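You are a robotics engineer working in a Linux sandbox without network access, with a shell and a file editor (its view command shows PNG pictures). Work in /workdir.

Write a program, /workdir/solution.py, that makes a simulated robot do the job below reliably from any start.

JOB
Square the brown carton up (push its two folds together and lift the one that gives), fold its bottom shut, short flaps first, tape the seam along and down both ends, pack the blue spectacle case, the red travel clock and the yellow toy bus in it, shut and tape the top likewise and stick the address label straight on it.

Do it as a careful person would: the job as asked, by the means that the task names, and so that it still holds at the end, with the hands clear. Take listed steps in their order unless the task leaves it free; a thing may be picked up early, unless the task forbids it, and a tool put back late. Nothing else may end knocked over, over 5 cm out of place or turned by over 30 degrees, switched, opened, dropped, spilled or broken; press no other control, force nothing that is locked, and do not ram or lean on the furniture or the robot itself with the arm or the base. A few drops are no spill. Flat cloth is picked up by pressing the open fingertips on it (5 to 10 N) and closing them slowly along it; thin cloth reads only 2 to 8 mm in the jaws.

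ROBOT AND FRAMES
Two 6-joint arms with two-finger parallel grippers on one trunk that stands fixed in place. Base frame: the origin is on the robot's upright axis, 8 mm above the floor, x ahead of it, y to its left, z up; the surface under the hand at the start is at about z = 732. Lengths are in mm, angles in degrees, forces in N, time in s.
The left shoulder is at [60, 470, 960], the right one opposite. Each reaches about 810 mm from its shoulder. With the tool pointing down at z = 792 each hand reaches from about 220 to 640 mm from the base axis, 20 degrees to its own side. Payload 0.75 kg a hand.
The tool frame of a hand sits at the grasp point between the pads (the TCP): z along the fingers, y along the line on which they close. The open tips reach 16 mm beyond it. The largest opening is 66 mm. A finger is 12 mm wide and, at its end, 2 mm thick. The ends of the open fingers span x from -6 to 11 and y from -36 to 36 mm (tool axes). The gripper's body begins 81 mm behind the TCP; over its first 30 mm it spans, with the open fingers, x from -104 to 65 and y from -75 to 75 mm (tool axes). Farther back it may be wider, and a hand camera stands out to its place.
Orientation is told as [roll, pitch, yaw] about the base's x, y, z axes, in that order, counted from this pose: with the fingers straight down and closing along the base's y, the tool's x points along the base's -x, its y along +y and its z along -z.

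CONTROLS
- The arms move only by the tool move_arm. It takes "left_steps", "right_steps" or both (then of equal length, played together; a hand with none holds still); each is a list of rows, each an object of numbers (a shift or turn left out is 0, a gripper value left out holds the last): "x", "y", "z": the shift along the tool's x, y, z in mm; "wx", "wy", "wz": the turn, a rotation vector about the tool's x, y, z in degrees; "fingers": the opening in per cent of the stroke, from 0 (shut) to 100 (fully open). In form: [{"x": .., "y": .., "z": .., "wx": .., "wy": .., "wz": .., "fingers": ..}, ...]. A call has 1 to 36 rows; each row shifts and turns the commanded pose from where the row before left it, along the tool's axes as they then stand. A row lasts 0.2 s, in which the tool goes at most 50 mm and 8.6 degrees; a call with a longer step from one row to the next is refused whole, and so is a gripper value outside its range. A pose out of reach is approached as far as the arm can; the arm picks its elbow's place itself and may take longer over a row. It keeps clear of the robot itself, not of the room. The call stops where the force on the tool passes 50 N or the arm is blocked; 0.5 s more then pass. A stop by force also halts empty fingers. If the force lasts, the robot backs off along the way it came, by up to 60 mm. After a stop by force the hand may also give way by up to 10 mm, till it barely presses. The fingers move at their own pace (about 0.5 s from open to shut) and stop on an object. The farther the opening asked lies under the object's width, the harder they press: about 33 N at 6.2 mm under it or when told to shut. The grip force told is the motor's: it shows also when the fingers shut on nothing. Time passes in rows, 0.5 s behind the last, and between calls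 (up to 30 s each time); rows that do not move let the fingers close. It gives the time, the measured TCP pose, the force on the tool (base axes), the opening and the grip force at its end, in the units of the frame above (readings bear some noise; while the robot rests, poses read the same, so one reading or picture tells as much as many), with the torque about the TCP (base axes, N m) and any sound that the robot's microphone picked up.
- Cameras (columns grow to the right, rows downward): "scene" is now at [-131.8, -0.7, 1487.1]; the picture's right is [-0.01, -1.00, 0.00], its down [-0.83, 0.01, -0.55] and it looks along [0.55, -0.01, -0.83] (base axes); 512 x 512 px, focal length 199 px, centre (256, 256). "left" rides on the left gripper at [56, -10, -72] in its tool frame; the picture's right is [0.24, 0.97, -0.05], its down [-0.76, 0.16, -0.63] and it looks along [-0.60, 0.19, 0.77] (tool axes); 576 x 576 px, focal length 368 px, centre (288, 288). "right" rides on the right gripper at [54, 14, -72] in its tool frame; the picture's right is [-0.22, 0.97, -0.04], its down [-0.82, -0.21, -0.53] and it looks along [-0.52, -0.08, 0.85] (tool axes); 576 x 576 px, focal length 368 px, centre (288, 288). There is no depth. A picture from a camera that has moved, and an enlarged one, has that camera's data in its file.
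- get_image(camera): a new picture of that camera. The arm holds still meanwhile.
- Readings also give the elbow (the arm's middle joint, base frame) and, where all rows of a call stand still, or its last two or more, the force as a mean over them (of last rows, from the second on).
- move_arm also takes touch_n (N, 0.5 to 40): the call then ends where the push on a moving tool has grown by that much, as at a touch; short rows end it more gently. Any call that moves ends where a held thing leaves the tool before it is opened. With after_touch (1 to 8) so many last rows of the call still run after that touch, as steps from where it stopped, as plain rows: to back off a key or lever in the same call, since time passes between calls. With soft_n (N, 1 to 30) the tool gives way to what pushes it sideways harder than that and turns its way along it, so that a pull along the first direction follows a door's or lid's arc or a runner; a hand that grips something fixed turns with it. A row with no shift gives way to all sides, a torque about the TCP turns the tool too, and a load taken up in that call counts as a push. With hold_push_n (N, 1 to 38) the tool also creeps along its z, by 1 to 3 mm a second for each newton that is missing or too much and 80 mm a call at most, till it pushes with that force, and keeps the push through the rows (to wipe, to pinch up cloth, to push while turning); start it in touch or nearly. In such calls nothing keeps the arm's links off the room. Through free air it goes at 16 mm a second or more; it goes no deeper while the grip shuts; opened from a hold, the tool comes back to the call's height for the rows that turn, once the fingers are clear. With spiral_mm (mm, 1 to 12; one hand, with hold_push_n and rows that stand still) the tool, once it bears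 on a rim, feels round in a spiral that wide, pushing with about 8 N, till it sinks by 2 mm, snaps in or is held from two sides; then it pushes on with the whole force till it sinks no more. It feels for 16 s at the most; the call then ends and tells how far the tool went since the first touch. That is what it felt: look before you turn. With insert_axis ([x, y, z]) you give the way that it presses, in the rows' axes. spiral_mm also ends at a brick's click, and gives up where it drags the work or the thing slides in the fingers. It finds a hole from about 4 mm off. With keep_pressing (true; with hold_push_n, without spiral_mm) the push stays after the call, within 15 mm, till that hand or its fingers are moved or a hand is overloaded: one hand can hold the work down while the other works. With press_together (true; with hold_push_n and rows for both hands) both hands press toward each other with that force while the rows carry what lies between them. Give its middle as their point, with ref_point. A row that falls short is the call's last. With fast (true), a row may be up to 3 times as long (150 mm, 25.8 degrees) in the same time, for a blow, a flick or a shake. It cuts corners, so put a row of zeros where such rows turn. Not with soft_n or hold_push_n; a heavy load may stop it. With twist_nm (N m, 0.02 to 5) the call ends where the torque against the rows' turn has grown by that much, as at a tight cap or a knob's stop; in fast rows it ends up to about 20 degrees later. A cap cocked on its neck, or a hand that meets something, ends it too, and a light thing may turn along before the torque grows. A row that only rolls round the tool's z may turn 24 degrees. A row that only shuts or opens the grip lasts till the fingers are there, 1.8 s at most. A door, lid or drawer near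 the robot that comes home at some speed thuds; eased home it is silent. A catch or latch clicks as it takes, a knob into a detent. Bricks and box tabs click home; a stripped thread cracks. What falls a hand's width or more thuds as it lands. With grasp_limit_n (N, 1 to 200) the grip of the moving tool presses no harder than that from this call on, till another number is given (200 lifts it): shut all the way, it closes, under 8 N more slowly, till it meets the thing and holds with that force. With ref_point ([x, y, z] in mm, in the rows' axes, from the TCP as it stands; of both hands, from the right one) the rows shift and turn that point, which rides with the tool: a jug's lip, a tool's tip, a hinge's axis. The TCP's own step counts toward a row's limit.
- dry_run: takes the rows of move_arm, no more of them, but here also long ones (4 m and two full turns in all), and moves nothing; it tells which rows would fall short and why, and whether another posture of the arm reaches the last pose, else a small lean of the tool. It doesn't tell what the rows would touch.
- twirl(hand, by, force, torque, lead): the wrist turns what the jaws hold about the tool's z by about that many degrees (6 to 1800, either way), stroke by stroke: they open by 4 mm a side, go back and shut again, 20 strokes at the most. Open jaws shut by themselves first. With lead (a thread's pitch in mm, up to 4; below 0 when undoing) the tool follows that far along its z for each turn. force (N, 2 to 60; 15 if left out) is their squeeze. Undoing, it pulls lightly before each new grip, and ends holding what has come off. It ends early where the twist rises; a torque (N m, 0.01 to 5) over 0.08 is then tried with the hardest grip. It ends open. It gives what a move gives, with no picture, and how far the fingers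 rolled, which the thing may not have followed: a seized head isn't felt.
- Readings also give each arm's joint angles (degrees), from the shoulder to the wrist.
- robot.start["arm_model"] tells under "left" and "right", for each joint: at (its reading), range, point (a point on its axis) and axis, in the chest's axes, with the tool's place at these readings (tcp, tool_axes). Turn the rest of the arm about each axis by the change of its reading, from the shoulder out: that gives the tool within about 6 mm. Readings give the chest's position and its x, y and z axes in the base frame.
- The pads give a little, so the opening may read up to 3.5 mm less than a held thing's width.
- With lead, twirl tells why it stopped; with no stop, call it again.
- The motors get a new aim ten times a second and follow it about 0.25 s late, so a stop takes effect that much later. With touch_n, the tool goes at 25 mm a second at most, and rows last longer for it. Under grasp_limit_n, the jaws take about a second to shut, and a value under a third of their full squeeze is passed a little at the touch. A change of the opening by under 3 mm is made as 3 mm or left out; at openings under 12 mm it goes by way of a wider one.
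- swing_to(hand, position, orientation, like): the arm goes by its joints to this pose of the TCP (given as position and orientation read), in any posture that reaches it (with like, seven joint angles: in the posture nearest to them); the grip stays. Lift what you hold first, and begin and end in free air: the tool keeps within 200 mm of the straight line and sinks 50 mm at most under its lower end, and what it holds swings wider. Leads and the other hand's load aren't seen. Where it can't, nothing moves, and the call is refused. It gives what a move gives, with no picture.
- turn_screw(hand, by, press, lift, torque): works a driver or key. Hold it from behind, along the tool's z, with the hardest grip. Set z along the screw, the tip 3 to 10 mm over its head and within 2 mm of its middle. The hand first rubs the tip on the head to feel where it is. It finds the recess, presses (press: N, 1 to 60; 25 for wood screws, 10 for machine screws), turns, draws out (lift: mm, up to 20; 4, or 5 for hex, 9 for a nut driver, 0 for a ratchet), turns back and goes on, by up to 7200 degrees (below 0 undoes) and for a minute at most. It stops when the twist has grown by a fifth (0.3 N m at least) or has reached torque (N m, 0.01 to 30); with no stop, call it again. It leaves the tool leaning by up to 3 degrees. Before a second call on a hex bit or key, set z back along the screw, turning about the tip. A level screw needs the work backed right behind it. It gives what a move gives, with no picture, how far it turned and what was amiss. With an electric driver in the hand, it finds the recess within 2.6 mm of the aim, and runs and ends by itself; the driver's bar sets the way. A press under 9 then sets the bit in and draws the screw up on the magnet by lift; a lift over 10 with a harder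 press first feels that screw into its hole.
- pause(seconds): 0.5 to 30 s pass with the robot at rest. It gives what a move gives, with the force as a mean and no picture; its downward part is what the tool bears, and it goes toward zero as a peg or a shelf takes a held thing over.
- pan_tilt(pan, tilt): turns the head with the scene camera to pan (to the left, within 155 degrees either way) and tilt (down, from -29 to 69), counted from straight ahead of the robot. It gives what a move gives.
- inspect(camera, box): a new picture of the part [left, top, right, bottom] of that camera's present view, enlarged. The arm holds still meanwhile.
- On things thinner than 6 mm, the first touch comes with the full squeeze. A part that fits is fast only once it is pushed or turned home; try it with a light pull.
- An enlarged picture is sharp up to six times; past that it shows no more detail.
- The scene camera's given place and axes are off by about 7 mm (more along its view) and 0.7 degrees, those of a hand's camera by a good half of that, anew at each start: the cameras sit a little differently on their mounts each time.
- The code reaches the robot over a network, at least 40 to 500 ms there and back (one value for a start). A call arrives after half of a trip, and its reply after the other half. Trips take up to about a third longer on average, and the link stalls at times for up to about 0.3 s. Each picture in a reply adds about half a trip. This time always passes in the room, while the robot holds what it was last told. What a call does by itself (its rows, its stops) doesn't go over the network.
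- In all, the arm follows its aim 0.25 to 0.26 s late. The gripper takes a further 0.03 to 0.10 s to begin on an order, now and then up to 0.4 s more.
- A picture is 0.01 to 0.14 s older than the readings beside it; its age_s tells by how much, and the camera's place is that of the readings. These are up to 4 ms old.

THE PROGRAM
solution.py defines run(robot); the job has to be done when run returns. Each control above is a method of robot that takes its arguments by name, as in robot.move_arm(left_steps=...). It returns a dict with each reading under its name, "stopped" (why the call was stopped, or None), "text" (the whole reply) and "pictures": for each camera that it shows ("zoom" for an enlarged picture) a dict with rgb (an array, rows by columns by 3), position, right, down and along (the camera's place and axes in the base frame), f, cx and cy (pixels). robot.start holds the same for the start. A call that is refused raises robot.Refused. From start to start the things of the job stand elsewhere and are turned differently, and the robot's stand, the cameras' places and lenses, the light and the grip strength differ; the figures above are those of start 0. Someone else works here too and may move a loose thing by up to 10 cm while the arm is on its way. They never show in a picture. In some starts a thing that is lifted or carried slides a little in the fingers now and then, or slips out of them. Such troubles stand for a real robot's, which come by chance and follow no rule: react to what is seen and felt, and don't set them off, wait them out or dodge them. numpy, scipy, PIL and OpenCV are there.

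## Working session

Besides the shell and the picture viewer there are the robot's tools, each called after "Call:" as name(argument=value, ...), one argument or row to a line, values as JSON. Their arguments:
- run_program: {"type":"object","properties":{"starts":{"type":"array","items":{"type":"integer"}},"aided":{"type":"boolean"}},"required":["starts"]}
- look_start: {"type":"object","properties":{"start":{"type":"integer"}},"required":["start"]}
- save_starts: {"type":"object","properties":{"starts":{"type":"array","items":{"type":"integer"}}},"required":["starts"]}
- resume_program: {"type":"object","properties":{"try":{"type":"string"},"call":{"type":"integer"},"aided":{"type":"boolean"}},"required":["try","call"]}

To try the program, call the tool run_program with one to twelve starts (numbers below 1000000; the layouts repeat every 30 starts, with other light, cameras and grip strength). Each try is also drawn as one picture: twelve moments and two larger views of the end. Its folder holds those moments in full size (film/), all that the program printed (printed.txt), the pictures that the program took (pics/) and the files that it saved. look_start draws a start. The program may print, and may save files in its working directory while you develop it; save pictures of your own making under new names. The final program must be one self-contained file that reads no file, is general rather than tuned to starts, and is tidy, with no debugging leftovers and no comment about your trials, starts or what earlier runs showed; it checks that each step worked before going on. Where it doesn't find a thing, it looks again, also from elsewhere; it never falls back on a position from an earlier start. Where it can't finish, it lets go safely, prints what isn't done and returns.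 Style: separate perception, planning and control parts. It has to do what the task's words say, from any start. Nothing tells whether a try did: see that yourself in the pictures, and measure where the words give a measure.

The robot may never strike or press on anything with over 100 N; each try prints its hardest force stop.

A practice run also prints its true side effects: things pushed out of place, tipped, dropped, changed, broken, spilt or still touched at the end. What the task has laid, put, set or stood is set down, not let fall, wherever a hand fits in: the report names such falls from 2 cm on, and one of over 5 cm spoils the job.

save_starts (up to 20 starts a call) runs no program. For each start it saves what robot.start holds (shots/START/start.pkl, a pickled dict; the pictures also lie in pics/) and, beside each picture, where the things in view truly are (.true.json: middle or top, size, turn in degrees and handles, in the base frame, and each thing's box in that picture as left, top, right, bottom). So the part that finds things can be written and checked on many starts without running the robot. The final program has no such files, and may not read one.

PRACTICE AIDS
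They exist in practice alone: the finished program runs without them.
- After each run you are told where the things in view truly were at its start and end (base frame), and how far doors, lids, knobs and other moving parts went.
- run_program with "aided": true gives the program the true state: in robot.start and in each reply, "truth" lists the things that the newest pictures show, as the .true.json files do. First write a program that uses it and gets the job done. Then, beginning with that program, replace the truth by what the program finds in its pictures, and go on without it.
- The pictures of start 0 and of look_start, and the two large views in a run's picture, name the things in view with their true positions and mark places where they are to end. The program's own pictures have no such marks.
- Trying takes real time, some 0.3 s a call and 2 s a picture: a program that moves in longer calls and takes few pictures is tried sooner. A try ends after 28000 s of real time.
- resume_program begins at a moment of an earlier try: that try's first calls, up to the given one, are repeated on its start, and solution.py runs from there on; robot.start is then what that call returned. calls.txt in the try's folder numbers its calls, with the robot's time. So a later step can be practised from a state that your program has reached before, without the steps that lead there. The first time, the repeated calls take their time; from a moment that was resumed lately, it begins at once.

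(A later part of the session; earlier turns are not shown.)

```bash
cd /workdir; cat src/j_plan_flaps.py | sed -n 1,171p; sed -n 218,389p src/j_plan_flaps.py
```

```text
# ======================================================================================
# Planning: folding, taping and carrying
# ======================================================================================

SHORT_FLAPS = {'left': LEFT, 'right': RIGHT}
LONG_FLAPS = {'left': BACK, 'right': FRONT}
PINCH_DEPTH = 27.0
HOLD = 19.0                         # the force with which a hand holds the carton down
HALF_SHUT = 58.0                    # where a short flap rests that has been pushed in but not pinched
SPREAD, FOLDED = -38.0, 47.0        # where the long flaps rest for packing, and once they have been folded down


def inward(frame, side):
    """The heading from a hand's end of the carton to its middle."""
    return frame.yaw + 90 - 90 * SIDES[side]


class Flap:
    """One free flap of the standing carton, to be bent inward (sense 1) or outward (-1) by a fingertip.

    The fingertip is so far along the hinge from its middle."""

    def __init__(self, carton, k, sense, along=0.0):
        self.hinge = carton._replace(corner=90).hinge(k) @ upright(along, 0, 0, 0)
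        self.rest, self.sense = carton.flaps[k], sense
        self.length, self.radius = (LENGTH, 46.0) if k in (FRONT, BACK) else (WIDTH, 37.0)

    def spot(self, angle, off=0.0):
        """Where the fingertip touches the flap at some angle, or stands off it."""
        return self.hinge.at(rot_x(-angle) @ (0, -BOARD / 2 - self.sense * (BOARD + off), self.radius))

    def push(self, angle):
        """The force that holds it there. The crease is elastic at first and then yields."""
        moment = np.clip(0.049 * self.sense * (angle - self.rest), 0, max(0.31 + 0.018 * self.sense * angle, 0))
        return self.hinge.R @ rot_x(-angle) @ EY * self.sense * moment * self.length / self.radius

    def stroke(self, angles):
        """Spots and pushes that come down beside the flap and bend it through some angles.

        A flap that leans against the stroke is first carried upright by its edge."""
        leaning = max(-self.sense * self.rest, 0)
        out, low = 25 + FLAP * sin(leaning), FLAP * cos(leaning) - 26
        way = [((out, 70 if self.sense > 0 and leaning < 10 else 100), NO_PUSH), ((out, low), NO_PUSH),
               ((out - 12, low + 2), NO_PUSH), ((14, self.radius), self.push(0))]
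        return ([(self.hinge.at((0, -self.sense * beside, height)), push) for (beside, height), push in way]
                + [(self.spot(angle), self.push(angle)) for angle in angles])


def over_short_flap(carton, side):
    """Tool axes with the jaws closing along the seam."""
    return [tool_axes(inward(carton.base, side), lean, SIDES[side] * roll)
            for lean, roll in around((14, 20, 8, 26), (-90, 90))]


def over_long_flap(carton, side, leans, cants):
    """Tool axes that lean in from a hand's end of the carton, and a little from its side."""
    return [carton.base.R @ rot_x(-SIDES[side] * cant) @ tool_axes(90 - 90 * SIDES[side], lean)
            for lean, cant in around(leans, cants)]


def plan_shearing(carton, boxes, beyond):
    """The hands push on the end walls along the open tube's longer diagonal, till it is so far beyond square."""
    def spots(shape):
        return {side: shape.hinge(k).at((40 * sense, -BOARD - 5, -12)) for side, k in SHORT_FLAPS.items()}

    def ways(side):
        ahead = unit(first[OTHER[side]] - first[side])
        stroke = ((-28, 90, 0), (-22, 0, 0), (0, 0, 0), (way / 2, 0, 1), (way, 0, 2), (-22, 0, 0), (-28, 90, 0))
        for cant, plumb in itertools.product((0, 18), over_short_flap(carton, side)):
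            axes = from_rotvec(cant * carton.base.R[:, 0]) @ plumb
            yield [Goal(tip_pose(first[side] + far * ahead + height * UP, axes), 0, force * ahead)
                   for far, height, force in stroke]

    sense = np.copysign(1, 90 - carton.corner)
    first, last = spots(carton), spots(carton._replace(corner=90 + sense * beyond))
    way = (norm(first['left'] - first['right']) - norm(last['left'] - last['right'])) / 2
    return choose_ways(ways, boxes, 0)


def plan_short_flaps(carton, boxes, pinching=SIDES):
    """Each hand folds its short flap in with one finger. One that is to pinch it ends astride of flap and wall."""
    def ways(side):
        flap, pinches = Flap(carton, SHORT_FLAPS[side], 1), side in pinching
        depth, widths = PINCH_DEPTH if pinches else 4, pinches * np.array([0] * 5 + [45] + [WIDEST] * 7)
        spots = flap.stroke((25, 50, 70, 85, 92))
        spots += [(flap.hinge.at((0, inside, height)), -down * UP) for inside, height, down in
                  ((37, -depth, 6), (34, -depth, 6), (42, 0, 0), (42, 80, 0))]
        for axes in over_short_flap(carton, side):
            closing = axes[:, 1] * np.sign(axes[:, 1] @ flap.hinge.R[:, 1])
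            yield [Goal(tip_pose(spot - closing * width / 2 - 6 * axes[:, 0], axes), width, push)
                   for (spot, push), width in zip(spots, widths)]

    return choose_ways(ways, boxes)


def plan_one_short_flap(carton, boxes, side):
    """One hand folds its short flap in, while the other backs the far wall."""
    plan, other = plan_short_flaps(carton, boxes, ()), OTHER[side]
    if plan:
        start, hinge = plan.option[other][0], Flap(carton, SHORT_FLAPS[other], 1).hinge
        beside, against = (Goal(tip_pose(hinge.at((0, -out, -12)), start.pose.R), 0) for out in (25, BOARD + 2))
        backing = [against._replace(push=goal.push * (-1, -1, 0)) for goal in plan.option[side][2:-2]]
        plan.option[other] = [start, beside, *backing, beside, start]
    return plan


def long_strokes(carton, side, along=0.0):
    """Ways in which a hand can fold its long flap down, pushing it so far along the seam from its middle."""
    flap = Flap(carton, LONG_FLAPS[side], 1, along)
    spots = flap.stroke((15, 30, 45, 60, 75, 92)) + [(flap.spot(55, 6), NO_PUSH), (flap.spot(65, 70), NO_PUSH)]
    for axes in over_long_flap(carton, side, (35, 40, 28), (12, 22)):
        yield [Goal(tip_pose(spot, axes), 0, push) for spot, push in spots]


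def in_turn(plan, carton, holder):
    """A plan in which one hand goes first, and then holds the carton down against the other's push."""
    if not plan:
        return plan
    first, second = plan.option[holder], plan.option[OTHER[holder]]
    hold = first[-3]._replace(push=carton.base.R @ (0, -2 * SIDES[holder], -HOLD))
    return plan._replace(option={holder: first[:-2] + [hold] * (len(second) - 3) + first[-2:],
                                 OTHER[holder]: second[:1] * (len(first) - 3) + second})


def plan_long_flaps(carton, boxes):
    """The hands push the long flaps down from opposite sides, so that the carton stays where it is."""
    plan = choose_ways(functools.partial(long_strokes, carton), boxes, 0)
    ahead = carton.flaps[BACK] - carton.flaps[FRONT]
    return in_turn(plan, carton, 'left' if ahead > 0 else 'right') if abs(ahead) > 20 else plan


def plan_first_long_flap(carton, boxes, holder):
    """One hand keeps its short flap down, which would jam the long ones, while the other folds its long flap.

    The holder's fingers lie so flat that they bear on the end wall, which holds the carton in place."""
    def ways(side):
        if side == holder:
            for lean in (68, 62, 56, 50, 44):
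                above, down = pressing(carton.rim.at((-84 * sign, 34 * sign, (lean - 70) / 2)),
                                       tool_axes(inward(carton.base, side), lean), 26, -8 * UP, 95)
                yield [above, down, down._replace(push=NO_PUSH), above]
        else:
            for along in (60, 40, 20, 0):
                yield from long_strokes(carton, side, -along)

    sign = SIDES[holder]
    return in_turn(choose_ways(ways, boxes, 26), carton, holder)


def plan_spreading(carton, boxes):
    """The hands bend the long flaps outward, to make room for a hand between them."""
    def ways(side):
        flap = Flap(carton, LONG_FLAPS[side], -1)
        back = [(flap.spot(SPREAD + 8), NO_PUSH), (flap.hinge.at((0, 0, 100)), NO_PUSH)]
        for axes in over_long_flap(carton, side, (28, 32, 22), (8, 14)):
            yield [Goal(tip_pose(spot, axes), 0, push) for spot, push in flap.stroke((-25, -50, -72)) + back]

    return choose_ways(ways, boxes, 0)


def pressing(spot, axes, width, push, height=60):
    return [Goal(tip_pose(spot + height * UP, axes), width), Goal(tip_pose(spot, axes), width, push)]


def plan_seam_hold(carton, boxes):
    """The left hand presses both long flaps down, with a finger on either side of the seam."""
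    spot, push = carton.rim.at((-45, 0, BOARD)), carton.base.R @ (1, 0, -15)
    return Room('left', boxes).choose(pressing(spot, tool_axes(carton.base.yaw, lean), WIDEST, push, 85)
                                      for lean in (34, 40, 28))



    def felt(self, carton, gun):
        """That pose put right. At an end wall, the gun has most likely turned in the jaws."""
        if self.normal:
            lever = gun.R @ np.cross(UP, ROLLER - GUN_GRIP) @ self.inward(carton)
            turn = -0.7 * np.degrees(self.sunk(carton, gun) / lever)
            gun = gun @ upright(*GUN_GRIP, turn) @ upright(*-GUN_GRIP, 0)
        return gun.shifted(-self.sunk(carton, gun) * self.inward(carton))


BESIDE_RIGHT_END = Track(END, -10, 90, 6, 45)
ONTO_RIGHT_END = [Track(END, -56, 90, 6, off) for off in (30, 8)]
# The tape's way, in stretches that are each long enough for the tape to be heard coming off the roll.
UP_AND_OVER = [[Track(END, -56, 90, 6), Track(END, -39, 90, 6)],
               [Track(END, -39, 90, 6), Track(END, -10, 90, 6)],
               [Track(END, 24, 90, 6), Track(END - 13, BOARD, 0, 3, 7), Track(END - 13, BOARD, 0, 3), Track(60, BOARD, 0, 1)],
               [Track(60, BOARD, 0, 1), Track(15, BOARD, 0, 0)]]
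ON_AND_DOWN = [[Track(15, BOARD, 0, 0), Track(-35, BOARD, 0, -14)],
               [Track(-35, BOARD, 0, -14), Track(-85, BOARD, 0, -30)],
               [Track(-END - 20, BOARD, 0, -44), Track(-END, -14, -90, -52), Track(-END, -33, -90, -52)],
               [Track(-END, -33, -90, -52), Track(-END, -58, -90, -52)]]
CUTS = [Track(-END, -58, -90, pitch) for pitch in (-34, -26)]      # tilted back, the gun sets its blade on the tape
BACK_OVER = [Track(-END, -54, -90, -36, 16), Track(-END, 15, -90, -34, 20), Track(-END - 15, BOARD, 0, -26, 35),
             Track(0, BOARD, 0, 0, 30), Track(END + 45, BOARD, 0, 6, 20)]


def taping_slack(carton, boxes, seat):
    ends = [stretch[-1] for stretch in UP_AND_OVER + ON_AND_DOWN]
    tracks = [ONTO_RIGHT_END[0], UP_AND_OVER[0][0], *ends, CUTS[-1], *BACK_OVER[:3]]
    return Room('right', boxes, 26, gun_load(seat)).slack([track.goal(carton, seat) for track in tracks])


def plan_gun_halt(scene, seat):
    """A pose in the open between the carton and the gun's place, with the hand upright and the roller low."""
    room = Room('right', scene.boxes(but=[GUN]) + [scene.carton.box, scene.top()], 26, gun_load(seat))
    axes = rot_z(-90) @ rot_y(GUN_LEANS[0])
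    return room.choose((scene.carton.base @ Pose(vec(END + x, y, 60) - axes @ ROLLER, axes) @ seat
                        for x, y in around((110, 150, 190), (-110, -70, -30))), 25)


def plan_end_view(carton, boxes):
    """A pose from which the right hand's camera sees the end wall that the head's camera cannot."""
    return Room('right', boxes).choose(tip_pose(carton.rim.at((END + off, 0, 25)), tool_axes(carton.base.yaw + 180, lean))
                                       for off, lean in around((70, 45), (25, 35)))


def site_slacks(scene, carton, boxes):
    """What has to hold for the carton to be set down at a new place, and taken up again.

    At need, one corner may jut out a little."""
    if carton.base is not scene.carton.base:
        points = carton.outline()
        yield scene.edge_distance(points[points[:, 2] < carton.base.p[2] + 10]).min() / 50 + 0.7
        yield Blocks(boxes).gaps(points).min() / 18 - 0.2
        yield scene.overhang.distance(points).min() / 25 - 0.3
    yield (1 if carton.lying else 2) * plan_squeeze(pivots(carton, carton._replace(lying=False))[:1], boxes).slack


def taping_slacks(scene, carton, boxes):
    """What has to hold for the carton to be taped where it stands, and taken away after that."""
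    yield from site_slacks(scene, carton, boxes)
    yield taping_slack(carton, boxes, gun_grasp())
    if scene.gun_droops or carton.base is not scene.carton.base:
        yield 2 * taping_slack(carton, boxes, gun_grasp(DROOPED))
    yield plan_seam_hold(carton, boxes).slack
    yield plan_side_hold(carton, boxes).slack


def closing_slacks(scene, carton, boxes):
    """The same for it to be folded shut first."""
    yield from taping_slacks(scene, carton, boxes)
    yield plan_short_flaps(carton, boxes).slack
    yield plan_long_flaps(carton, boxes).slack


def plan_towing(carton, site, boxes):
    """The hand, and its poses, that nears a long flap, pinches it and slides the carton to a site by it."""
    def way(side, k, turn, roll):
        flap = carton.base.inverse() @ carton.hinge(k) @ Pose(np.zeros(3), rot_x(-carton.flaps[k]))
        axes = tool_axes(0, 0, roll) @ rot_y(turn)
        beyond, pinch = (flap @ tip_pose((0, -BOARD / 2, height), axes) for height in (FLAP + 25, 34))
        return side, [carton.base @ beyond, *[base @ pinch for base in bases], site.base @ beyond]

    bases = [carton.base.toward(site.base, share) for share in np.linspace(0, 1, 5)]
    gaps = np.array([Blocks(boxes).gaps(carton._replace(base=base).outline()) for base in bases])
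    if carton.lying or site.lying or (gaps < np.minimum(gaps[0] - 3, 8)).any():
        return Choice(None, 0.0)
    ways = (way(side, k, turn, roll) for turn in either_way(30, 15) for side in SIDES for k in (FRONT, BACK)
            for roll in (0, 180) if carton.flaps[k] < 60)
    return best_of(ways, lambda option: Room(option[0], boxes, 40).slack(option[1]))


TWISTS = (9, -9)
SHUT_TIP = np.vstack([finger_hull(0, side, 0) for side in (-1, 1)])


class Squeeze(namedtuple('Squeeze', 'frame axes')):
    """The carton pinched at its end walls between a corner of each hand's shut fingers, about which it can swing.

    The frame is level and midway between the hands, and `axes` are those of each tool in it."""

    def goal(self, side, force=0.0, off=0.0):
        sign, axes = SIDES[side], self.axes[side]
        corner = max(SHUT_TIP @ axes.T, key=lambda point: sign * point[0])
        push = force * (sign * self.frame.R[:, 0] + 0.07 * UP)
        return Goal(self.frame @ Pose(-sign * (END + off) * EX - corner, axes), 0, push)

    def raised(self, height):
        return self._replace(frame=self.frame.shifted(height * UP))

    def twisted(self, angle):
        """With the hands turned against each other, so that their friction does not keep the carton from swinging."""
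        return self._replace(axes={side: rot_x(SIDES[side] * angle) @ axes for side, axes in self.axes.items()})


@functools.lru_cache(maxsize=None)
def squeezing_axes(side):
    """The ways to turn a hand so that only the outer edge of one fingertip meets the swinging carton.

    Those come first in which just a corner of that edge bears."""
    def is_clear(axes):
        points = Squeeze(upright(0, 0, 0, 0), {side: axes}).goal(side).pose.at(hand_points(0))
        radii = np.hypot(points[:, 1], points[:, 2])
        return abs(axes[0, 1]) > 0.55 and ((-SIDES[side] * points[:, 0] > END + 0.1 * radii - 1) | (radii > 150)).all()

    options = around((-20, 20, -40, 0, 40, -30, 30), (55, 48, 63, 71), (0, 180, 45, -45, 135, -135, 90, -90))
    clear = filter(is_clear, (tool_axes(90 - 90 * SIDES[side] + turn, lean, roll) for turn, lean, roll in options))
    return sorted(clear, key=lambda axes: abs(axes[0, 0]) < 0.24)


def pivots(carton, site):
    """The frame at which the carton is pinched so that it hangs as it is to rest on a site, and that frame there."""
    first, last = (upright(*shape.middle, wrap(shape.base.yaw + 45, 180) - 45) for shape in (carton, site))
    before, after = (shape.tube.R[:, 2] @ frame.R[:, 1] for shape, frame in ((carton, first), (site, last)))
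    if site.lying:
        return first @ upright(0, 40 * after, -10, 0), last @ upright(0, 10 * after, 40, 0)
    height = 24 if carton.full else 32
    return first @ upright(0, height * before, height * (not carton.lying), 0), last @ upright(0, 0, height, 0)


def plan_squeeze(frames, boxes, twists=()):
    """The holds at some frames, for hands that come down to the first, twist at the next and rise from the last."""
    def way(side, axes):
        holds = [Squeeze(frame, {side: axes}) for frame in frames]
        coming, going = ([hold.raised(height).goal(side, off=18) for height in (50, 0)] for hold in (holds[0], holds[-1]))
        if len(holds) == 1:
            return coming + [holds[0].goal(side)]
        holds = holds[:2] + [holds[1].twisted(angle) for angle in twists] + holds[2:-1] + [holds[-1].raised(-6)]
        return coming + [hold.goal(side) for hold in holds] + going[::-1]

    chosen, slack = {}, 1.0
    for side in SIDES:
        room = Room(side, boxes, 0)
        choice = best_of(squeezing_axes(side), lambda axes: room.slack(way(side, axes)))
        if not choice:
            return choice
        chosen[side], slack = choice.option, min(slack, choice.slack)
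    return Choice([Squeeze(frame, chosen) for frame in frames], slack)


def plan_carrying(carton, site, boxes):
    """The holds through which the hands take the carton to a site. There it may rest on a face next to its present one."""
    ends, blocks = pivots(carton, site), Blocks(boxes)
    swing = 8 if carton.lying == site.lying else 40
    hanging = np.vstack([ends[1].local(site.outline()) @ rot_x(angle) for angle in (-swing, 0, swing)])
    for clearance in (0 if carton.full else 18, 70, 110):
        level = site.base.p[2] + clearance - hanging[:, 2].min()
        up, over = (frame.shifted((level - frame.p[2]) * UP) for frame in ends)
        between = [up.toward(over, share) for share in np.linspace(0, 1, int(up.gap(over)[0] / 50) + 2)]
        if min(blocks.gaps(frame.at(hanging)).min() for frame in between) > 12:
            return plan_squeeze([ends[0], *between, ends[1]], boxes, TWISTS * (carton.lying != site.lying))
    return Choice(None, 0.0)
```

```bash
cd /workdir; cat src/q_job.py src/y_main.py
```

```text
class Folding(Squaring):
    """Standing the tube up, and bending its flaps."""

    def look_over(self, guess, **latitude):
        """Find the carton with both hands out of the way."""
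        self.scene.carton = guess
        self.park(*SIDES)
        return self.find_carton(guess, **latitude)

    def carry_by_flap(self):
        """Lift the open tube by a flap and stand it, that flap on top, where it can be worked on."""
        def slacks(site, boxes):
            yield from closing_slacks(scene, site._replace(corner=90.0), boxes)
            yield plan_lift_by_flap(carton, site.base, boxes).slack

        scene, carton = self.scene, self.scene.carton
        site = self.clear_site([carton._replace(base=base, lying=False) for base in sites(scene.table)], slacks)
        near, grasp, lifted, above, down = plan_lift_by_flap(carton, site.base, scene.boxes()).needed
        self.travel('right', near, 50)
        self.check_unmoved(self.find_carton(carton).tube, carton.tube)
        self.rig.move(step=10, right=grasp)
        self.grasp('right', Carton, Load.held_by(down, [site.box], CARTON_WEIGHT), BOARD)
        self.rig.move(step=15, right=lifted)
        self.check_hold('right')
        self.travel('right', above)
        self.set_down('right', down, 21)
        self.release('right', 40)
        self.withdraw('right', 60)
        if self.look_over(site, shear=20, bend=15, shapes=site.tumbled()).lying:
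            raise Mishap('the carton has fallen over')

    @persistent
    def stand_up(self):
        if self.look_over(self.scene.carton, shear=20, shapes=self.scene.carton.tumbled()).lying:
            self.carry_by_flap()

    def squeeze(self, holds, force=0.0, step=14, off=0.0):
        goals = {side: [hold.goal(side, force, off) for hold in holds] for side in SIDES}
        if not self.rig.move(step=step, turn=5, **goals):
            raise Mishap('the hands were stopped at the carton')
        if force and sum(arm.shortfall @ unit(arm.push) for arm in self.arms.values()) < -20:
            raise Mishap('the hands have missed or lost the carton')

    def carry(self, site):
        """Take the carton between both hands, let it hang from them and set it down on a site."""
        carton = self.scene.carton
        force = 14.0 if carton.full else 9.5
        first, *between, last = plan_carrying(carton, site, self.scene.boxes()).needed
        self.travel_both({side: first.raised(50).goal(side, off=18) for side in SIDES})
        self.check_unmoved(self.find_carton(carton, shear=0).base, carton.base)
        for push, off, step in ((0, 18, 14), (0, 0, 6), (force, 0, 5)):
            self.squeeze([first], push, step, off)
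        self.squeeze(between[:1], force, step=5)
        if carton.lying != site.lying:
            self.squeeze([between[0].twisted(angle) for angle in (*TWISTS, *TWISTS, 0)], force)
        self.squeeze(between[1:], force, step=10)
        for height in range(15, -12, -5):
            self.squeeze([last.raised(height)], force, step=4)
            if max(arm.shortfall[2] for arm in self.arms.values()) < -3:
                break
        self.scene.carton = site
        self.squeeze([last.raised(height + 3)], step=6)
        self.squeeze([last, last.raised(50)], off=18)
        self.look_over(site, bend=15, shapes=site.tumbled() if carton.lying or site.lying else ())

    def tow(self, site):
        """Slide the standing carton to a site by one of its flaps."""
        carton = self.scene.carton
        side, (near, pinch, *along, away) = plan_towing(carton, site, self.scene.boxes()).needed
        self.park(OTHER[side])
        self.travel(side, near, 40)
        self.check_unmoved(self.find_carton(carton, shear=0).base, carton.base)
        self.rig.move(step=10, **{side: pinch})
        self.grasp(side, Carton, NO_LOAD, BOARD)
        self.rig.move(step=8, turn=3, **{side: [pose.shifted(4 * UP) for pose in along]})
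        self.scene.carton = site
        self.release(side, 40)
        self.rig.move(step=12, **{side: away})
        self.look_over(site, bend=30)

    def bring_to_site(self, options, needs):
        """Have the carton stand at the first of some options at which needs(scene, carton, boxes) are met."""
        def slacks(site, boxes):
            yield from needs(self.scene, site, boxes)
            if site is not carton:
                yield 2 * (plan_towing(carton, site, boxes) or plan_carrying(carton, site, boxes)).slack

        carton = self.scene.carton
        site = self.clear_site(options, slacks)
        if site is not carton:
            bring = self.tow if plan_towing(carton, site, self.scene.boxes()) else self.carry
            bring(site)

    def has_room(self, needs, but=()):
        return least(functools.partial(needs, self.scene, boxes=self.scene.boxes(but)))(self.scene.carton) > 0

    def settle(self, needs):
        """The carton, carried elsewhere if some needs are met there but not where it stands.

        While both its ends are open, it would fold up between the hands."""
        with contextlib.suppress(Cramped):
            for _ in range(3):
                carton = self.scene.carton
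                if not carton.lying and self.has_room(needs):
                    break
                if max(carton.under, *carton.flaps) < 30:
                    self.carry_by_flap()
                else:
                    options = [carton._replace(base=base, lying=False) for base in sites(self.scene.table)]
                    self.bring_to_site([carton] * (not carton.lying) + options, needs)
        return self.scene.carton

    def push_through(self, ways):
        """Lead both hands through their goals; at a jam they go back.

        One that trails pushes harder, and one that holds the carton down follows where it gives."""
        efforts, given = dict.fromkeys(SIDES, 1.0), dict.fromkeys(SIDES, 0.0)
        for index in range(1, len(ways['left'])):
            for side, arm in self.arms.items():
                holds = max(arm.push[2], ways[side][index].push[2]) <= -HOLD
                given[side] = holds * np.clip(given[side] + arm.shortfall[2], 0, 16)
            goals = {side: way[index]._replace(pose=way[index].pose.shifted(-given[side] * UP))
                     for side, way in ways.items()}
            for _ in range(4):
                moved = self.rig.move(step=9, **{side: goal._replace(push=efforts[side] * goal.push)
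                                                 for side, goal in goals.items()})
                trails = {side: max(np.dot([unit(goal.push), -UP], self.arms[side].shortfall))
                          for side, goal in goals.items() if goal.push.any() and goal.push[2] > -HOLD}
                slow = [side for side, trail in trails.items() if trail > 9 and efforts[side] < 2.1
                        and abs(unit(goals[side].push)[2]) < 0.98]
                if not (moved and slow):
                    break
                efforts.update({side: efforts[side] + 0.3 for side in slow})
            if not moved or max(trails.values(), default=0) > 24:
                self.rig.move(step=9, **{side: [goal._replace(width=None) for goal in way[:max(index - 1, 1)][::-1]]
                                         for side, way in ways.items()})
                return False
        return True

    def bend_flaps(self, planner, needs, rests, pinches=None):
        """Carry out a stroke of both hands, whose last two goals lead away again; gives the angles of the flaps.

        `rests` tells at what angles it should leave which flaps."""
        def all_needs(scene, carton, boxes):
            yield from needs(scene, carton, boxes)
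            yield planner(carton, boxes).slack

        carton = self.scene.carton if planner(self.scene.carton, self.scene.boxes()) else self.settle(all_needs)
        ways = planner(carton, self.scene.boxes()).needed
        self.travel_both({side: way[0] for side, way in ways.items()})
        self.check_unmoved(self.find_carton(carton, shear=0).base, carton.base)
        flaps = carton.flaps
        if self.push_through({side: way[:-2] for side, way in ways.items()}):
            flaps = vec(*[rests.get(k, angle) for k, angle in enumerate(flaps)])
            if pinches:
                self.rig.grip(**pinches)
                self.rig.grip(**dict.fromkeys(pinches, WIDEST))
            self.rig.move(step=12, **{side: way[-2:] for side, way in ways.items()})
        self.scene.carton = carton._replace(flaps=np.min([carton.flaps, flaps, np.zeros(4)], 0))
        self.park(*SIDES)
        return self.find_carton(carton._replace(flaps=flaps, corner=89.0), bend=100).flaps[list(rests)]

    def set_square(self):
        """An open tube that has sprung back askew would wedge its flaps."""
        for beyond in (2, 8, 30):
            carton, planner = self.scene.carton, functools.partial(plan_shearing, beyond=beyond)
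            is_open = not carton.under and carton.flaps.max() < 60
            if is_open and abs(carton.corner - 90) > 4 + beyond / 6 and planner(carton, self.scene.boxes()):
                self.bend_flaps(planner, closing_slacks, {})

    def fold_singly(self):
        """Push in the short flaps that stand, where their forces would not balance each other."""
        for side, k in SHORT_FLAPS.items():
            if self.scene.carton.flaps[k] < 35:
                self.bend_flaps(functools.partial(plan_one_short_flap, side=side), closing_slacks, {k: HALF_SHUT})

    @persistent
    def pinch_short_flaps(self, pinches):
        """Fold both flaps in and pinch one or both far past square, so that they stay down."""
        self.set_square()
        rests = {k: 90 if side in pinches else max(self.scene.carton.flaps[k], HALF_SHUT)
                 for side, k in SHORT_FLAPS.items()}
        angles = self.bend_flaps(functools.partial(plan_short_flaps, pinching=pinches), closing_slacks, rests, pinches)
        if angles.min() < 35:
            self.set_square()
            self.fold_singly()
            raise Mishap('a short flap did not go in')
        return angles

    def fold_short_flaps(self):
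        """The bottom's must not rise inside. Of the top's, only one can be pinched past what is packed."""
        for attempt, allowed in enumerate((1, 3, 5, 8, 11, 16)):
            carton = self.scene.carton
            if carton.under:
                lacking = 90 - self.pinch_short_flaps({'right' if attempt % 3 == 2 else 'left': 8 if attempt else 11}).max()
            else:
                pinches = {side: 14 if 45 < carton.flaps[k] < 86 else 19 for side, k in SHORT_FLAPS.items()}
                lacking = np.maximum(90 - self.pinch_short_flaps(pinches), 0).sum() - 6
            if lacking < allowed:
                return
        raise Trouble('the short flaps do not stay down')

    @persistent
    def fold_long_flaps(self):
        """False if they jam against the short ones."""
        carton = self.scene.carton
        holder = min(SIDES, key=lambda side: carton.flaps[SHORT_FLAPS[side]])
        planner = functools.partial(plan_first_long_flap, holder=holder)
        if carton.under and max(carton.flaps[[FRONT, BACK]]) < 38 and planner(carton, self.scene.boxes()):
            if self.bend_flaps(planner, closing_slacks, {LONG_FLAPS[OTHER[holder]]: FOLDED}).max() < 28:
                return False
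        angles = self.bend_flaps(plan_long_flaps, closing_slacks, {FRONT: FOLDED, BACK: FOLDED})
        if angles.min() < 34 and angles.max() > 20:
            raise Mishap('the long flaps do not stay in')
        return angles.max() > 20

    @persistent
    def fold_shut(self):
        self.fold_short_flaps()
        if not self.fold_long_flaps():
            raise Mishap('the long flaps jam')

    @persistent
    def spread_flaps(self):
        if self.bend_flaps(plan_spreading, filling_slacks, {FRONT: SPREAD, BACK: SPREAD}).max() > SPREAD + 11:
            raise Mishap('the long flaps do not stay apart')

    @persistent
    def turn_over(self):
        """Lay the carton on its side, and then stand it on its taped end."""
        carton = self.look_over(self.scene.carton, shapes=self.scene.carton.tumbled())
        if not carton.under:
            self.bring_to_site([shape for base in sites(self.scene.table)
                                for shape in carton._replace(base=base).tumbled() if shape.lying], site_slacks)
        if not self.scene.carton.under or self.settle(filling_slacks).lying or not self.scene.carton.under:
            raise Mishap('the carton has not come round')

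class Job(Labelling):
    """The steps of the job in their order."""

    STEPS = [('get_ready', 'finding the things'),
             ('square_up', 'squaring the carton up'),
             ('stand_up', 'standing it up'),
             ('shut_bottom', 'folding its bottom shut'),
             ('tape_bottom', 'taping the bottom'),
             ('turn_over', 'turning it over'),
             ('spread_flaps', 'spreading its top flaps'),
             ('pack', 'packing the spectacle case, the toy bus and the travel clock'),
             ('shut_top', 'folding the top shut'),
             ('tape_top', 'taping the top'),
             ('stick_label', 'sticking the address label on')]

    shut_top = shut_bottom = Folding.fold_shut
    tape_top = tape_bottom = Taping.tape_seam

    def lower_loads(self):
        for side in list(self.held):
            arm = self.arms[side]
            self.rig.move(step=5, touch_n=8, **{side: arm.aim.shifted((self.scene.table - arm.tip[2]) * UP)})
            self.release(side, min(arm.width + 12, WIDEST))
            self.withdraw(side, 80)

    def let_go(self):
        """Put down what the hands hold and take them clear, as far as that can be done."""
        parking = [functools.partial(self.park, side) for side in SIDES]
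        for action in [self.back_off, self.put_gun_down, self.lower_loads, self.back_off, *parking]:
            with contextlib.suppress(Trouble, self.rig.robot.Refused):
                action()


def run(robot):
    job = Job(robot)
    for done, (step, _) in enumerate(Job.STEPS):
        try:
            getattr(job, step)()
        except (Trouble, robot.Refused) as trouble:
            if done:
                job.let_go()
            print(f'Stopped, since {trouble}. Not done: ' + '; '.join(text for _, text in Job.STEPS[done:]) + '.')
            return
    print('The parcel is packed, taped and labelled.')
```

```bash
cd /workdir; cat src/n_hands.py src/o_gun.py
```

```text
def persistent(step):
    """Make a step begin anew after a mishap, a few times over."""
    @functools.wraps(step)
    def attempts(worker, *arguments):
        for tries_left in range(11, -1, -1):
            try:
                return step(worker, *arguments)
            except Mishap as mishap:
                if not tries_left:
                    raise Trouble(str(mishap)) from None
                print(f'Once more, since {mishap}.')
                worker.back_off()
    return attempts


class Worker:
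    """The skills that the steps of the job share: going about safely, and looking again."""

    HEAD = (-15, 53)

    def __init__(self, robot):
        self.rig = Rig(robot)
        self.arms = self.rig.arms
        self.scene = Scene(self.rig.calibration, self.rig.view)
        self.held, self.stood_back = {}, False

    def gap_to_other(self, side, pose, width):
        arm = self.arms[side]
        room = Room(side, self.arms[OTHER[side]].boxes(), arm.width if width is None else width, arm.load)
        return room.gaps(arm.inverse(pose)).min()

    def travel(self, side, pose, width=None):
        """Take a hand through free air to a pose."""
        arm, scene = self.arms[side], self.scene
        if self.gap_to_other(side, pose, width) < 5 and not self.arms[OTHER[side]].push.any():
            self.park(OTHER[side])
        for _ in range(3):
            boxes = scene.boxes() + [scene.top()] + self.arms[OTHER[side]].boxes()
            boxes += [] if Carton in scene.taken else [scene.carton.box]
            path = Room(side, boxes, max(arm.width, width or 0), arm.load).route(arm.q, pose)
            arrived = self.rig.move(**{side: [Goal(step, width) for step in path]})
            self.check_hold(side)
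            if arrived and (not arm.sure or norm(arm.shortfall) > 5):
                self.rig.swing(side, pose)
            if arrived and arm.sure:
                return
        raise Trouble(f'the {side} hand does not get to its place')

    def travel_both(self, goals):
        for side in sorted(goals, key=lambda side: -self.gap_to_other(side, *goals[side][:2])):
            self.travel(side, *goals[side][:2])

    def shift(self, shifts, width=None, **options):
        """Move hands straight by so much from where they are meant to be."""
        return self.rig.move(**options, **{side: Goal(self.arms[side].aim.shifted(shift), width)
                                           for side, shift in shifts.items()})

    def set_down(self, side, pose, slide):
        """Lower a load till the table takes it over; it may have slid in the jaws by up to so many mm."""
        arm = self.arms[side]
        shortfall, force = np.clip(arm.shortfall[2], -3, 0), arm.force[2]
        for height in np.arange(slide, -5, -5):
            moved = self.rig.move(step=6, **{side: pose.shifted(height * UP)})
            if not moved or shortfall - arm.shortfall[2] > (3 if arm.force[2] > force + 3 else 7):
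                break

    def withdraw(self, side, height):
        self.rig.move(step=15, **{side: raised(side, self.arms[side].aim, height)})

    def back_off(self):
        """Raise the hands that are at the carton."""
        box = self.scene.carton.box
        for side, arm in reversed(self.arms.items()):
            lowest = arm.pose.at(arm.load.contact)
            if box.distance(lowest) < 25:
                self.rig.move(step=10, **{side: Goal()})
                self.withdraw(side, box.corners()[:, 2].max() + 40 - lowest[2])

    def park(self, *sides):
        for side in sides:
            if self.arms[side].pose.gap(PARKED[side])[0] > 20:
                self.travel(side, PARKED[side])

    def from_elsewhere(self, look, free_hands=()):
        """Repeat a look till it finds something: with the hands out of the way, then with the head turned."""
        found = look()
        self.stood_back = not found
        if not found:
            self.park(*free_hands)
            found = look()
        if not found:
            for pan in (14, -14):
                self.rig.turn_head(self.HEAD[0] + pan, self.HEAD[1])
                found = found or look()
            self.rig.turn_head(*self.HEAD)
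        return found

    def peek_for(self, side, kind):
        """Look for a thing with a hand's camera: where it was, and along the robot's own front."""
        scene = self.scene
        spots = [thing.middle for thing in scene.lying([kind])]
        for spot in spots + [vec(210, SIDES[side] * y, scene.table) for y in (350, 150, -50)]:
            plan = plan_peek(scene, side, spot)
            if plan:
                self.travel(side, plan.option[0], WIDEST)
                if scene.find_in(self.rig.hand_view(side), kind, spot, 160):
                    return scene.things[kind]
        raise Trouble(f'the {kind.name} is nowhere to be seen')

    def find(self, kind):
        side = 'right' if kind is GUN else 'left'
        self.park(side)
        thing = self.from_elsewhere(lambda: self.scene.look_for(kind), SIDES)
        return thing or self.peek_for(side, kind)

    def find_carton(self, guess, free_hands=SIDES, **latitude):
        self.scene.carton = guess
        carton = self.from_elsewhere(lambda: self.scene.look_at_carton(guess, **latitude), free_hands)
        if not carton:
            raise Trouble('the carton is not to be seen in the shape that it should have')
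        return carton

    def check_unmoved(self, seen, planned):
        """Make sure that the last look left both a thing and the hands where they were expected."""
        moved, turned = seen.gap(planned)
        if moved > 10 or turned > 8 or self.stood_back:
            raise Mishap('a thing is not where it was')

    def survey(self):
        if not self.from_elsewhere(lambda: self.scene.survey() is None):
            raise Trouble(f'the {self.scene.survey() or "table"} is nowhere to be seen')
        for kind in ITEMS:
            if kind not in self.scene.things:
                self.peek_for('left', kind)

    def drag(self, ways):
        """Slide something over the table under the shut fingers. Their push is kept even, or they would wedge."""
        def advance(share):
            moved = self.rig.move(**{side: Goal(way[1].toward(way[-2], share).shifted(rises[side] * UP), None, pushes[side])
                                     for side, way in ways.items()})
            for side, arm in arms.items():
                excess = arm.force[2] - DRAG_PUSH
                more = vec(*0.25 * (arm.shortfall - offsets[side])[:2], 0.3 * excess)
                pushes[side] = np.clip(pushes[side] + more, -12, 12)
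                rises[side] = np.clip(rises[side] + 0.1 * excess, -12, 12)
            return moved

        self.travel_both({side: Goal(way[0], 0) for side, way in ways.items()})
        self.rig.move(step=8, **{side: way[1] for side, way in ways.items()})
        arms, pushes, rises = {side: self.arms[side] for side in ways}, dict.fromkeys(ways, -4 * UP), dict.fromkeys(ways, 0.0)
        offsets = {side: arm.shortfall for side, arm in arms.items()}
        for _ in range(10):
            if not advance(0) or all(abs(arm.force[2] - DRAG_PUSH) < 3.5 for arm in arms.values()):
                break
        count = int(max(way[1].gap(way[-2])[0] for way in ways.values()) / 10) + 2
        for share in np.minimum(np.arange(1, count + 3) / count, 1):
            if not advance(share):
                break
        self.rig.move(step=10, **{side: [arm.pose.shifted(3 * UP), arm.pose.shifted(28 * UP)] for side, arm in arms.items()})

    def grasp(self, side, what, load, width):
        """Shut the jaws on a thing of about some width."""
        self.rig.grip(**{side: 0})
        self.held[side] = what, width
        self.scene.taken.add(what)
        self.check_hold(side)
        self.arms[side].load = load

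    def check_hold(self, side):
        if side in self.held:
            arm, (what, width) = self.arms[side], self.held[side]
            if not 0.7 * width - 1.5 < arm.width < 1.15 * width + 2:
                self.scene.suppose_under(what, arm.pose.at(arm.load.centre))
                self.release(side, WIDEST)
                raise Mishap(f'the {side} hand has missed or lost what it was to hold')

    def release(self, side, width):
        self.arms[side].load = NO_LOAD
        self.scene.taken.discard(self.held.pop(side)[0])
        self.rig.move(rest=1, **{side: Goal()})
        self.rig.grip(**{side: width})

    def straddle(self, side, kind, pose, width):
        """Bring the open fingers down on either side of a thing. They feel their way, lest they tip it and it wedges."""
        def sinks_to(goal):
            return self.rig.move(step=8, touch_n=15, **{side: goal}) and self.arms[side].shortfall[2] > -6

        self.travel(side, from_above(pose)[0], width)
        if self.scene.is_gone(kind):
            raise Mishap(f'the {kind.name} is not where it was')
        for aside in (0, 5, -5):
            beside = pose.shifted(aside * pose.R[:, 1])
            if aside:
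                self.rig.move(step=8, **{side: [self.arms[side].pose.shifted(10 * UP), from_above(beside)[0]]})
            if sinks_to(beside.shifted(11 * UP)) and sinks_to(beside):
                return
        self.withdraw(side, 80)
        raise Mishap(f'a finger came down on the {kind.name}')

    def pick_up(self, thing, grasp):
        """Take an item in the left hand."""
        self.scene.things[thing.kind] = thing
        pose = thing.pose @ grasp
        self.straddle('left', thing.kind, pose, WIDEST)
        self.grasp('left', thing.kind, Load.held_by(pose, [thing.box], ITEM_WEIGHT), thing.size[1])
        self.shift({'left': 50 * UP}, step=12)
        self.check_hold('left')

    def put_down(self, thing, place, grasp):
        self.travel('left', (place @ grasp).shifted(30 * UP))
        self.set_down('left', place @ grasp, 9)
        self.release('left', WIDEST)
        self.scene.things[thing.kind] = thing._replace(pose=place)
        self.withdraw('left', 60)
        self.find(thing.kind)

    def pull_nearer(self, thing):
        """Slide an item to where it can be picked up, or put aside another one that hinders this."""
        scene, plan = self.scene, plan_pull(self.scene, thing)
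        if plan:
            moved, way = plan.option
            self.drag({'left': way})
            scene.things[thing.kind] = moved
            return
        for other in scene.lying(ITEMS):
            if plan_pull(scene.imagined(without=other.kind), thing) and plan_aside(scene, other):
                return self.put_aside(other.kind)
        raise Trouble(f'the {thing.kind.name} is out of reach')

    @persistent
    def put_aside(self, kind, site=None):
        """Bring an item to a free place on the left, within easy reach also once the carton is at a site."""
        thing = self.find(kind)
        plan = site and plan_aside(self.scene, thing, while_packing(self.scene, site)) or plan_aside(self.scene, thing)
        if not plan:
            self.pull_nearer(thing)
            raise Mishap(f'the {kind.name} had to be pulled nearer')
        grasp, place = plan.option
        self.pick_up(thing, grasp)
        self.put_down(thing, place, grasp)

    def clear_site(self, options, slacks):
        """Choose among some places for the carton, and put aside the items that are in the way there."""
        for _ in range(5):
            place, in_the_way = choose_place(self.scene, options, slacks).needed
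            in_the_way += hemmed_in(self.scene, place)
            log('site', f0([*place.base.p[:2], place.base.yaw]), *[k.name.split()[1] for k in in_the_way])
            if not in_the_way:
                return place
            self.put_aside(in_the_way[0], place)
        return best_of(options, least(functools.partial(slacks, boxes=self.scene.boxes()))).needed

    def show_fingers(self):
        """Show the fingertips to the head's camera in several postures."""
        seen = dict.fromkeys(SIDES, 0)
        for pair in SHOWN:
            poses = {side: tip_pose(place[:3], tool_axes(*place[3:])) for side, place in zip(SIDES, pair)}
            poses = {side: pose for side, pose in poses.items()
                     if Room(side, self.scene.boxes()).gaps(self.arms[side].inverse(pose)).min() > 25}
            if len(poses) < 2 or min(seen.values()) >= 5:
                continue
            self.travel_both({side: Goal(pose, WIDEST) for side, pose in poses.items()})
            left, right = (arm.tip for arm in self.arms.values())
            picture = self.rig.raw_view((left + right) / 2, norm(left - right) / 2 + 100)
            for side, arm in self.arms.items():
                seen[side] += self.rig.calibration.see_fingers(picture, side, arm.q_read, arm.width)
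        if min(seen.values()) < 2:
            raise Trouble('the fingertips are not to be seen')
        self.rig.calibration.solve()

    def touch_table(self, side, near):
        arm, plan = self.arms[side], plan_touch(self.scene, side, near)
        if not plan:
            return
        pose, first = plan.option[0], 8 if self.rig.calibration.touches else 28
        self.travel(side, pose.shifted(75 * UP), 0)
        if self.rig.move(step=5, touch_n=15, **{side: pose.shifted(first * UP)}):
            for height in range(first - 4, -60, -4):
                before = arm.tip[2]
                if not self.rig.move(**{side: pose.shifted(height * UP)}):
                    break
                if arm.force[2] > 20 or (before - arm.tip[2] < 1.5 and arm.shortfall[2] < -3.5):
                    self.rig.calibration.touch(side, arm.q_read)
                    break
        self.rig.move(**{side: pose.shifted(75 * UP)})

    def get_ready(self):
        """Find the things, and bring camera, arms and table into one frame."""
        for side in SIDES:
            self.rig.swing(side, PARKED[side])
        self.rig.turn_head(*self.HEAD)
        self.survey()
        self.show_fingers()
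        for side, places in (('right', ((380, -40), (330, -480))), ('left', ((330, 260), (340, 0)))):
            for near in places:
                self.touch_table(side, near)
            self.park(side)
        if not self.rig.calibration.touches:
            raise Trouble('the table is not to be felt')
        self.survey()


# ======================================================================================
# The job
# ======================================================================================

class GunHandling(Worker):
    """Taking the tape gun in the right hand, and putting it back."""

    gun_home, gun_is_out = None, False      # where the gun belongs, and whether it has been taken from there
    gun_taken = gun_seat = None             # the tool's pose in the gun's frame: as taken, and as last seen or felt

    def gun_is_home(self):
        gun, home = self.scene.things[GUN], self.gun_home
        return home and norm(gun.middle - home.middle) < 28 and gun.pose.gap(home.pose)[1] < 16

    def take_gun(self, grasp):
        gun = self.scene.things[GUN]
        self.straddle('right', GUN, gun_way(gun, grasp)[0], min(gun.kind.handle_width + 28, WIDEST))
        self.grasp('right', GUN, gun_load(grasp), gun.kind.handle_width)
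        if not (self.gun_is_out or self.gun_is_home()):
            self.gun_home = gun
        self.gun_is_out, self.gun_taken, self.gun_seat = True, grasp, grasp
        self.shift({'right': 50 * UP}, step=20)
        self.check_hold('right')

    def lay_gun(self, goal):
        tool, *away = gun_way(goal, self.gun_taken)
        self.travel('right', tool.shifted(50 * UP))
        self.set_down('right', tool, 11)
        self.release('right', min(self.arms['right'].width + 32, WIDEST))
        self.scene.things[GUN] = goal
        self.rig.move(step=15, right=away)

    def move_gun(self, plan):
        """Lay the gun elsewhere by a plan. If there is none, slide it to where it can be grasped."""
        if plan:
            grasp, goal = plan.option
            self.take_gun(grasp)
            return self.lay_gun(goal)
        pull = plan_gun_pull(self.scene, self.scene.things[GUN])
        if not pull:
            raise Trouble('the tape gun is out of reach')
        moved, way = pull.option
        self.drag({'right': way})
        self.scene.things[GUN] = moved

    def find_gun(self):
        """Find the gun. If it has fallen on another side than its plate, turn it back by one side."""
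        self.park('left')
        scene, gun = self.scene, self.find(GUN)
        if gun.kind is GUN:
            return gun
        way = plan_toppling(scene, gun).option
        if way:
            self.travel('right', way[0], 0)
            self.rig.move(step=8, touch_n=15, right=way)
            scene.things[GUN] = toppled(gun)
        else:
            kind = GUN_TIPPED if gun.kind is GUN_ON_FACE else gun.kind
            self.move_gun(plan_gun_rest(scene, carrying_grasps(scene, gun), kind,
                                        lambda moved: plan_toppling(scene, moved).slack))
        raise Mishap('the tape gun had to be turned over')

    @persistent
    def lay_gun_aside(self, spot):
        """Have the gun lie well away from a spot, till it is needed."""
        def slack(gun):
            return Blocks(gun.boxes()).gaps(spot[None]).min() / 50 - 2.8

        gun = self.find_gun()
        if not self.gun_is_out or slack(gun) < -0.4:
            self.move_gun(plan_gun_rest(self.scene, carrying_grasps(self.scene, gun), GUN, slack))
            self.find_gun()

    def see_gun_seat(self):
        arm = self.arms['right']
        gun = self.scene.look_at_gun(arm.pose @ gun_grasp().inverse())
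        if gun:
            self.gun_seat = gun.inverse() @ arm.pose
            arm.load = gun_load(self.gun_seat)
        return gun

    @persistent
    def wield_gun(self):
        """Hold the gun upright beside the carton and see how it sits in the jaws."""
        scene, was_held = self.scene, 'right' in self.held
        if not was_held:
            gun = self.find_gun()
            plan = plan_gun_grasp(scene, gun)
            if not plan:
                grasps = carrying_grasps(scene, gun)
                self.move_gun(plan_gun_rest(scene, grasps, GUN, lambda moved: gun_slack(scene, moved, gun_grasp()))
                              or plan_gun_rest(scene, grasps))
                raise Mishap('the tape gun had to be laid ready')
            self.take_gun(plan.option)
            self.pass_halt()
        self.travel('right', BESIDE_RIGHT_END.goal(scene.carton, self.gun_seat).pose)
        seen = self.from_elsewhere(self.see_gun_seat)
        slid = self.gun_seat.gap(self.gun_taken)[0] > (12 if was_held else 22)
        if not seen or slid:
            self.put_gun_down()
            raise Mishap('the tape gun has slid in the jaws')

    def pass_halt(self):
        halt = plan_gun_halt(self.scene, self.gun_seat)
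        if halt:
            self.travel('right', halt.option)

    def put_gun_down(self):
        if 'right' in self.held:
            grasps = [self.gun_taken]
            plan = plan_gun_move(self.scene, grasps, self.gun_home) or plan_gun_rest(self.scene, grasps)
            if not plan:
                raise Trouble('there is no place for the tape gun')
            self.pass_halt()
            self.lay_gun(plan.option[1])

    @persistent
    def put_gun_back(self):
        self.put_gun_down()
        scene, gun = self.scene, self.find_gun()
        if not self.gun_is_home():
            grasps, homing = (carrying_grasps(scene, each) for each in (gun, self.gun_home))
            self.move_gun(plan_gun_move(scene, grasps, self.gun_home)
                          or plan_gun_rest(scene, grasps, GUN, lambda moved: plan_gun_move(scene, homing, moved).slack)
                          or plan_gun_rest(scene, grasps))
            raise Mishap('the tape gun was not at its place')
        self.gun_is_out = False
```

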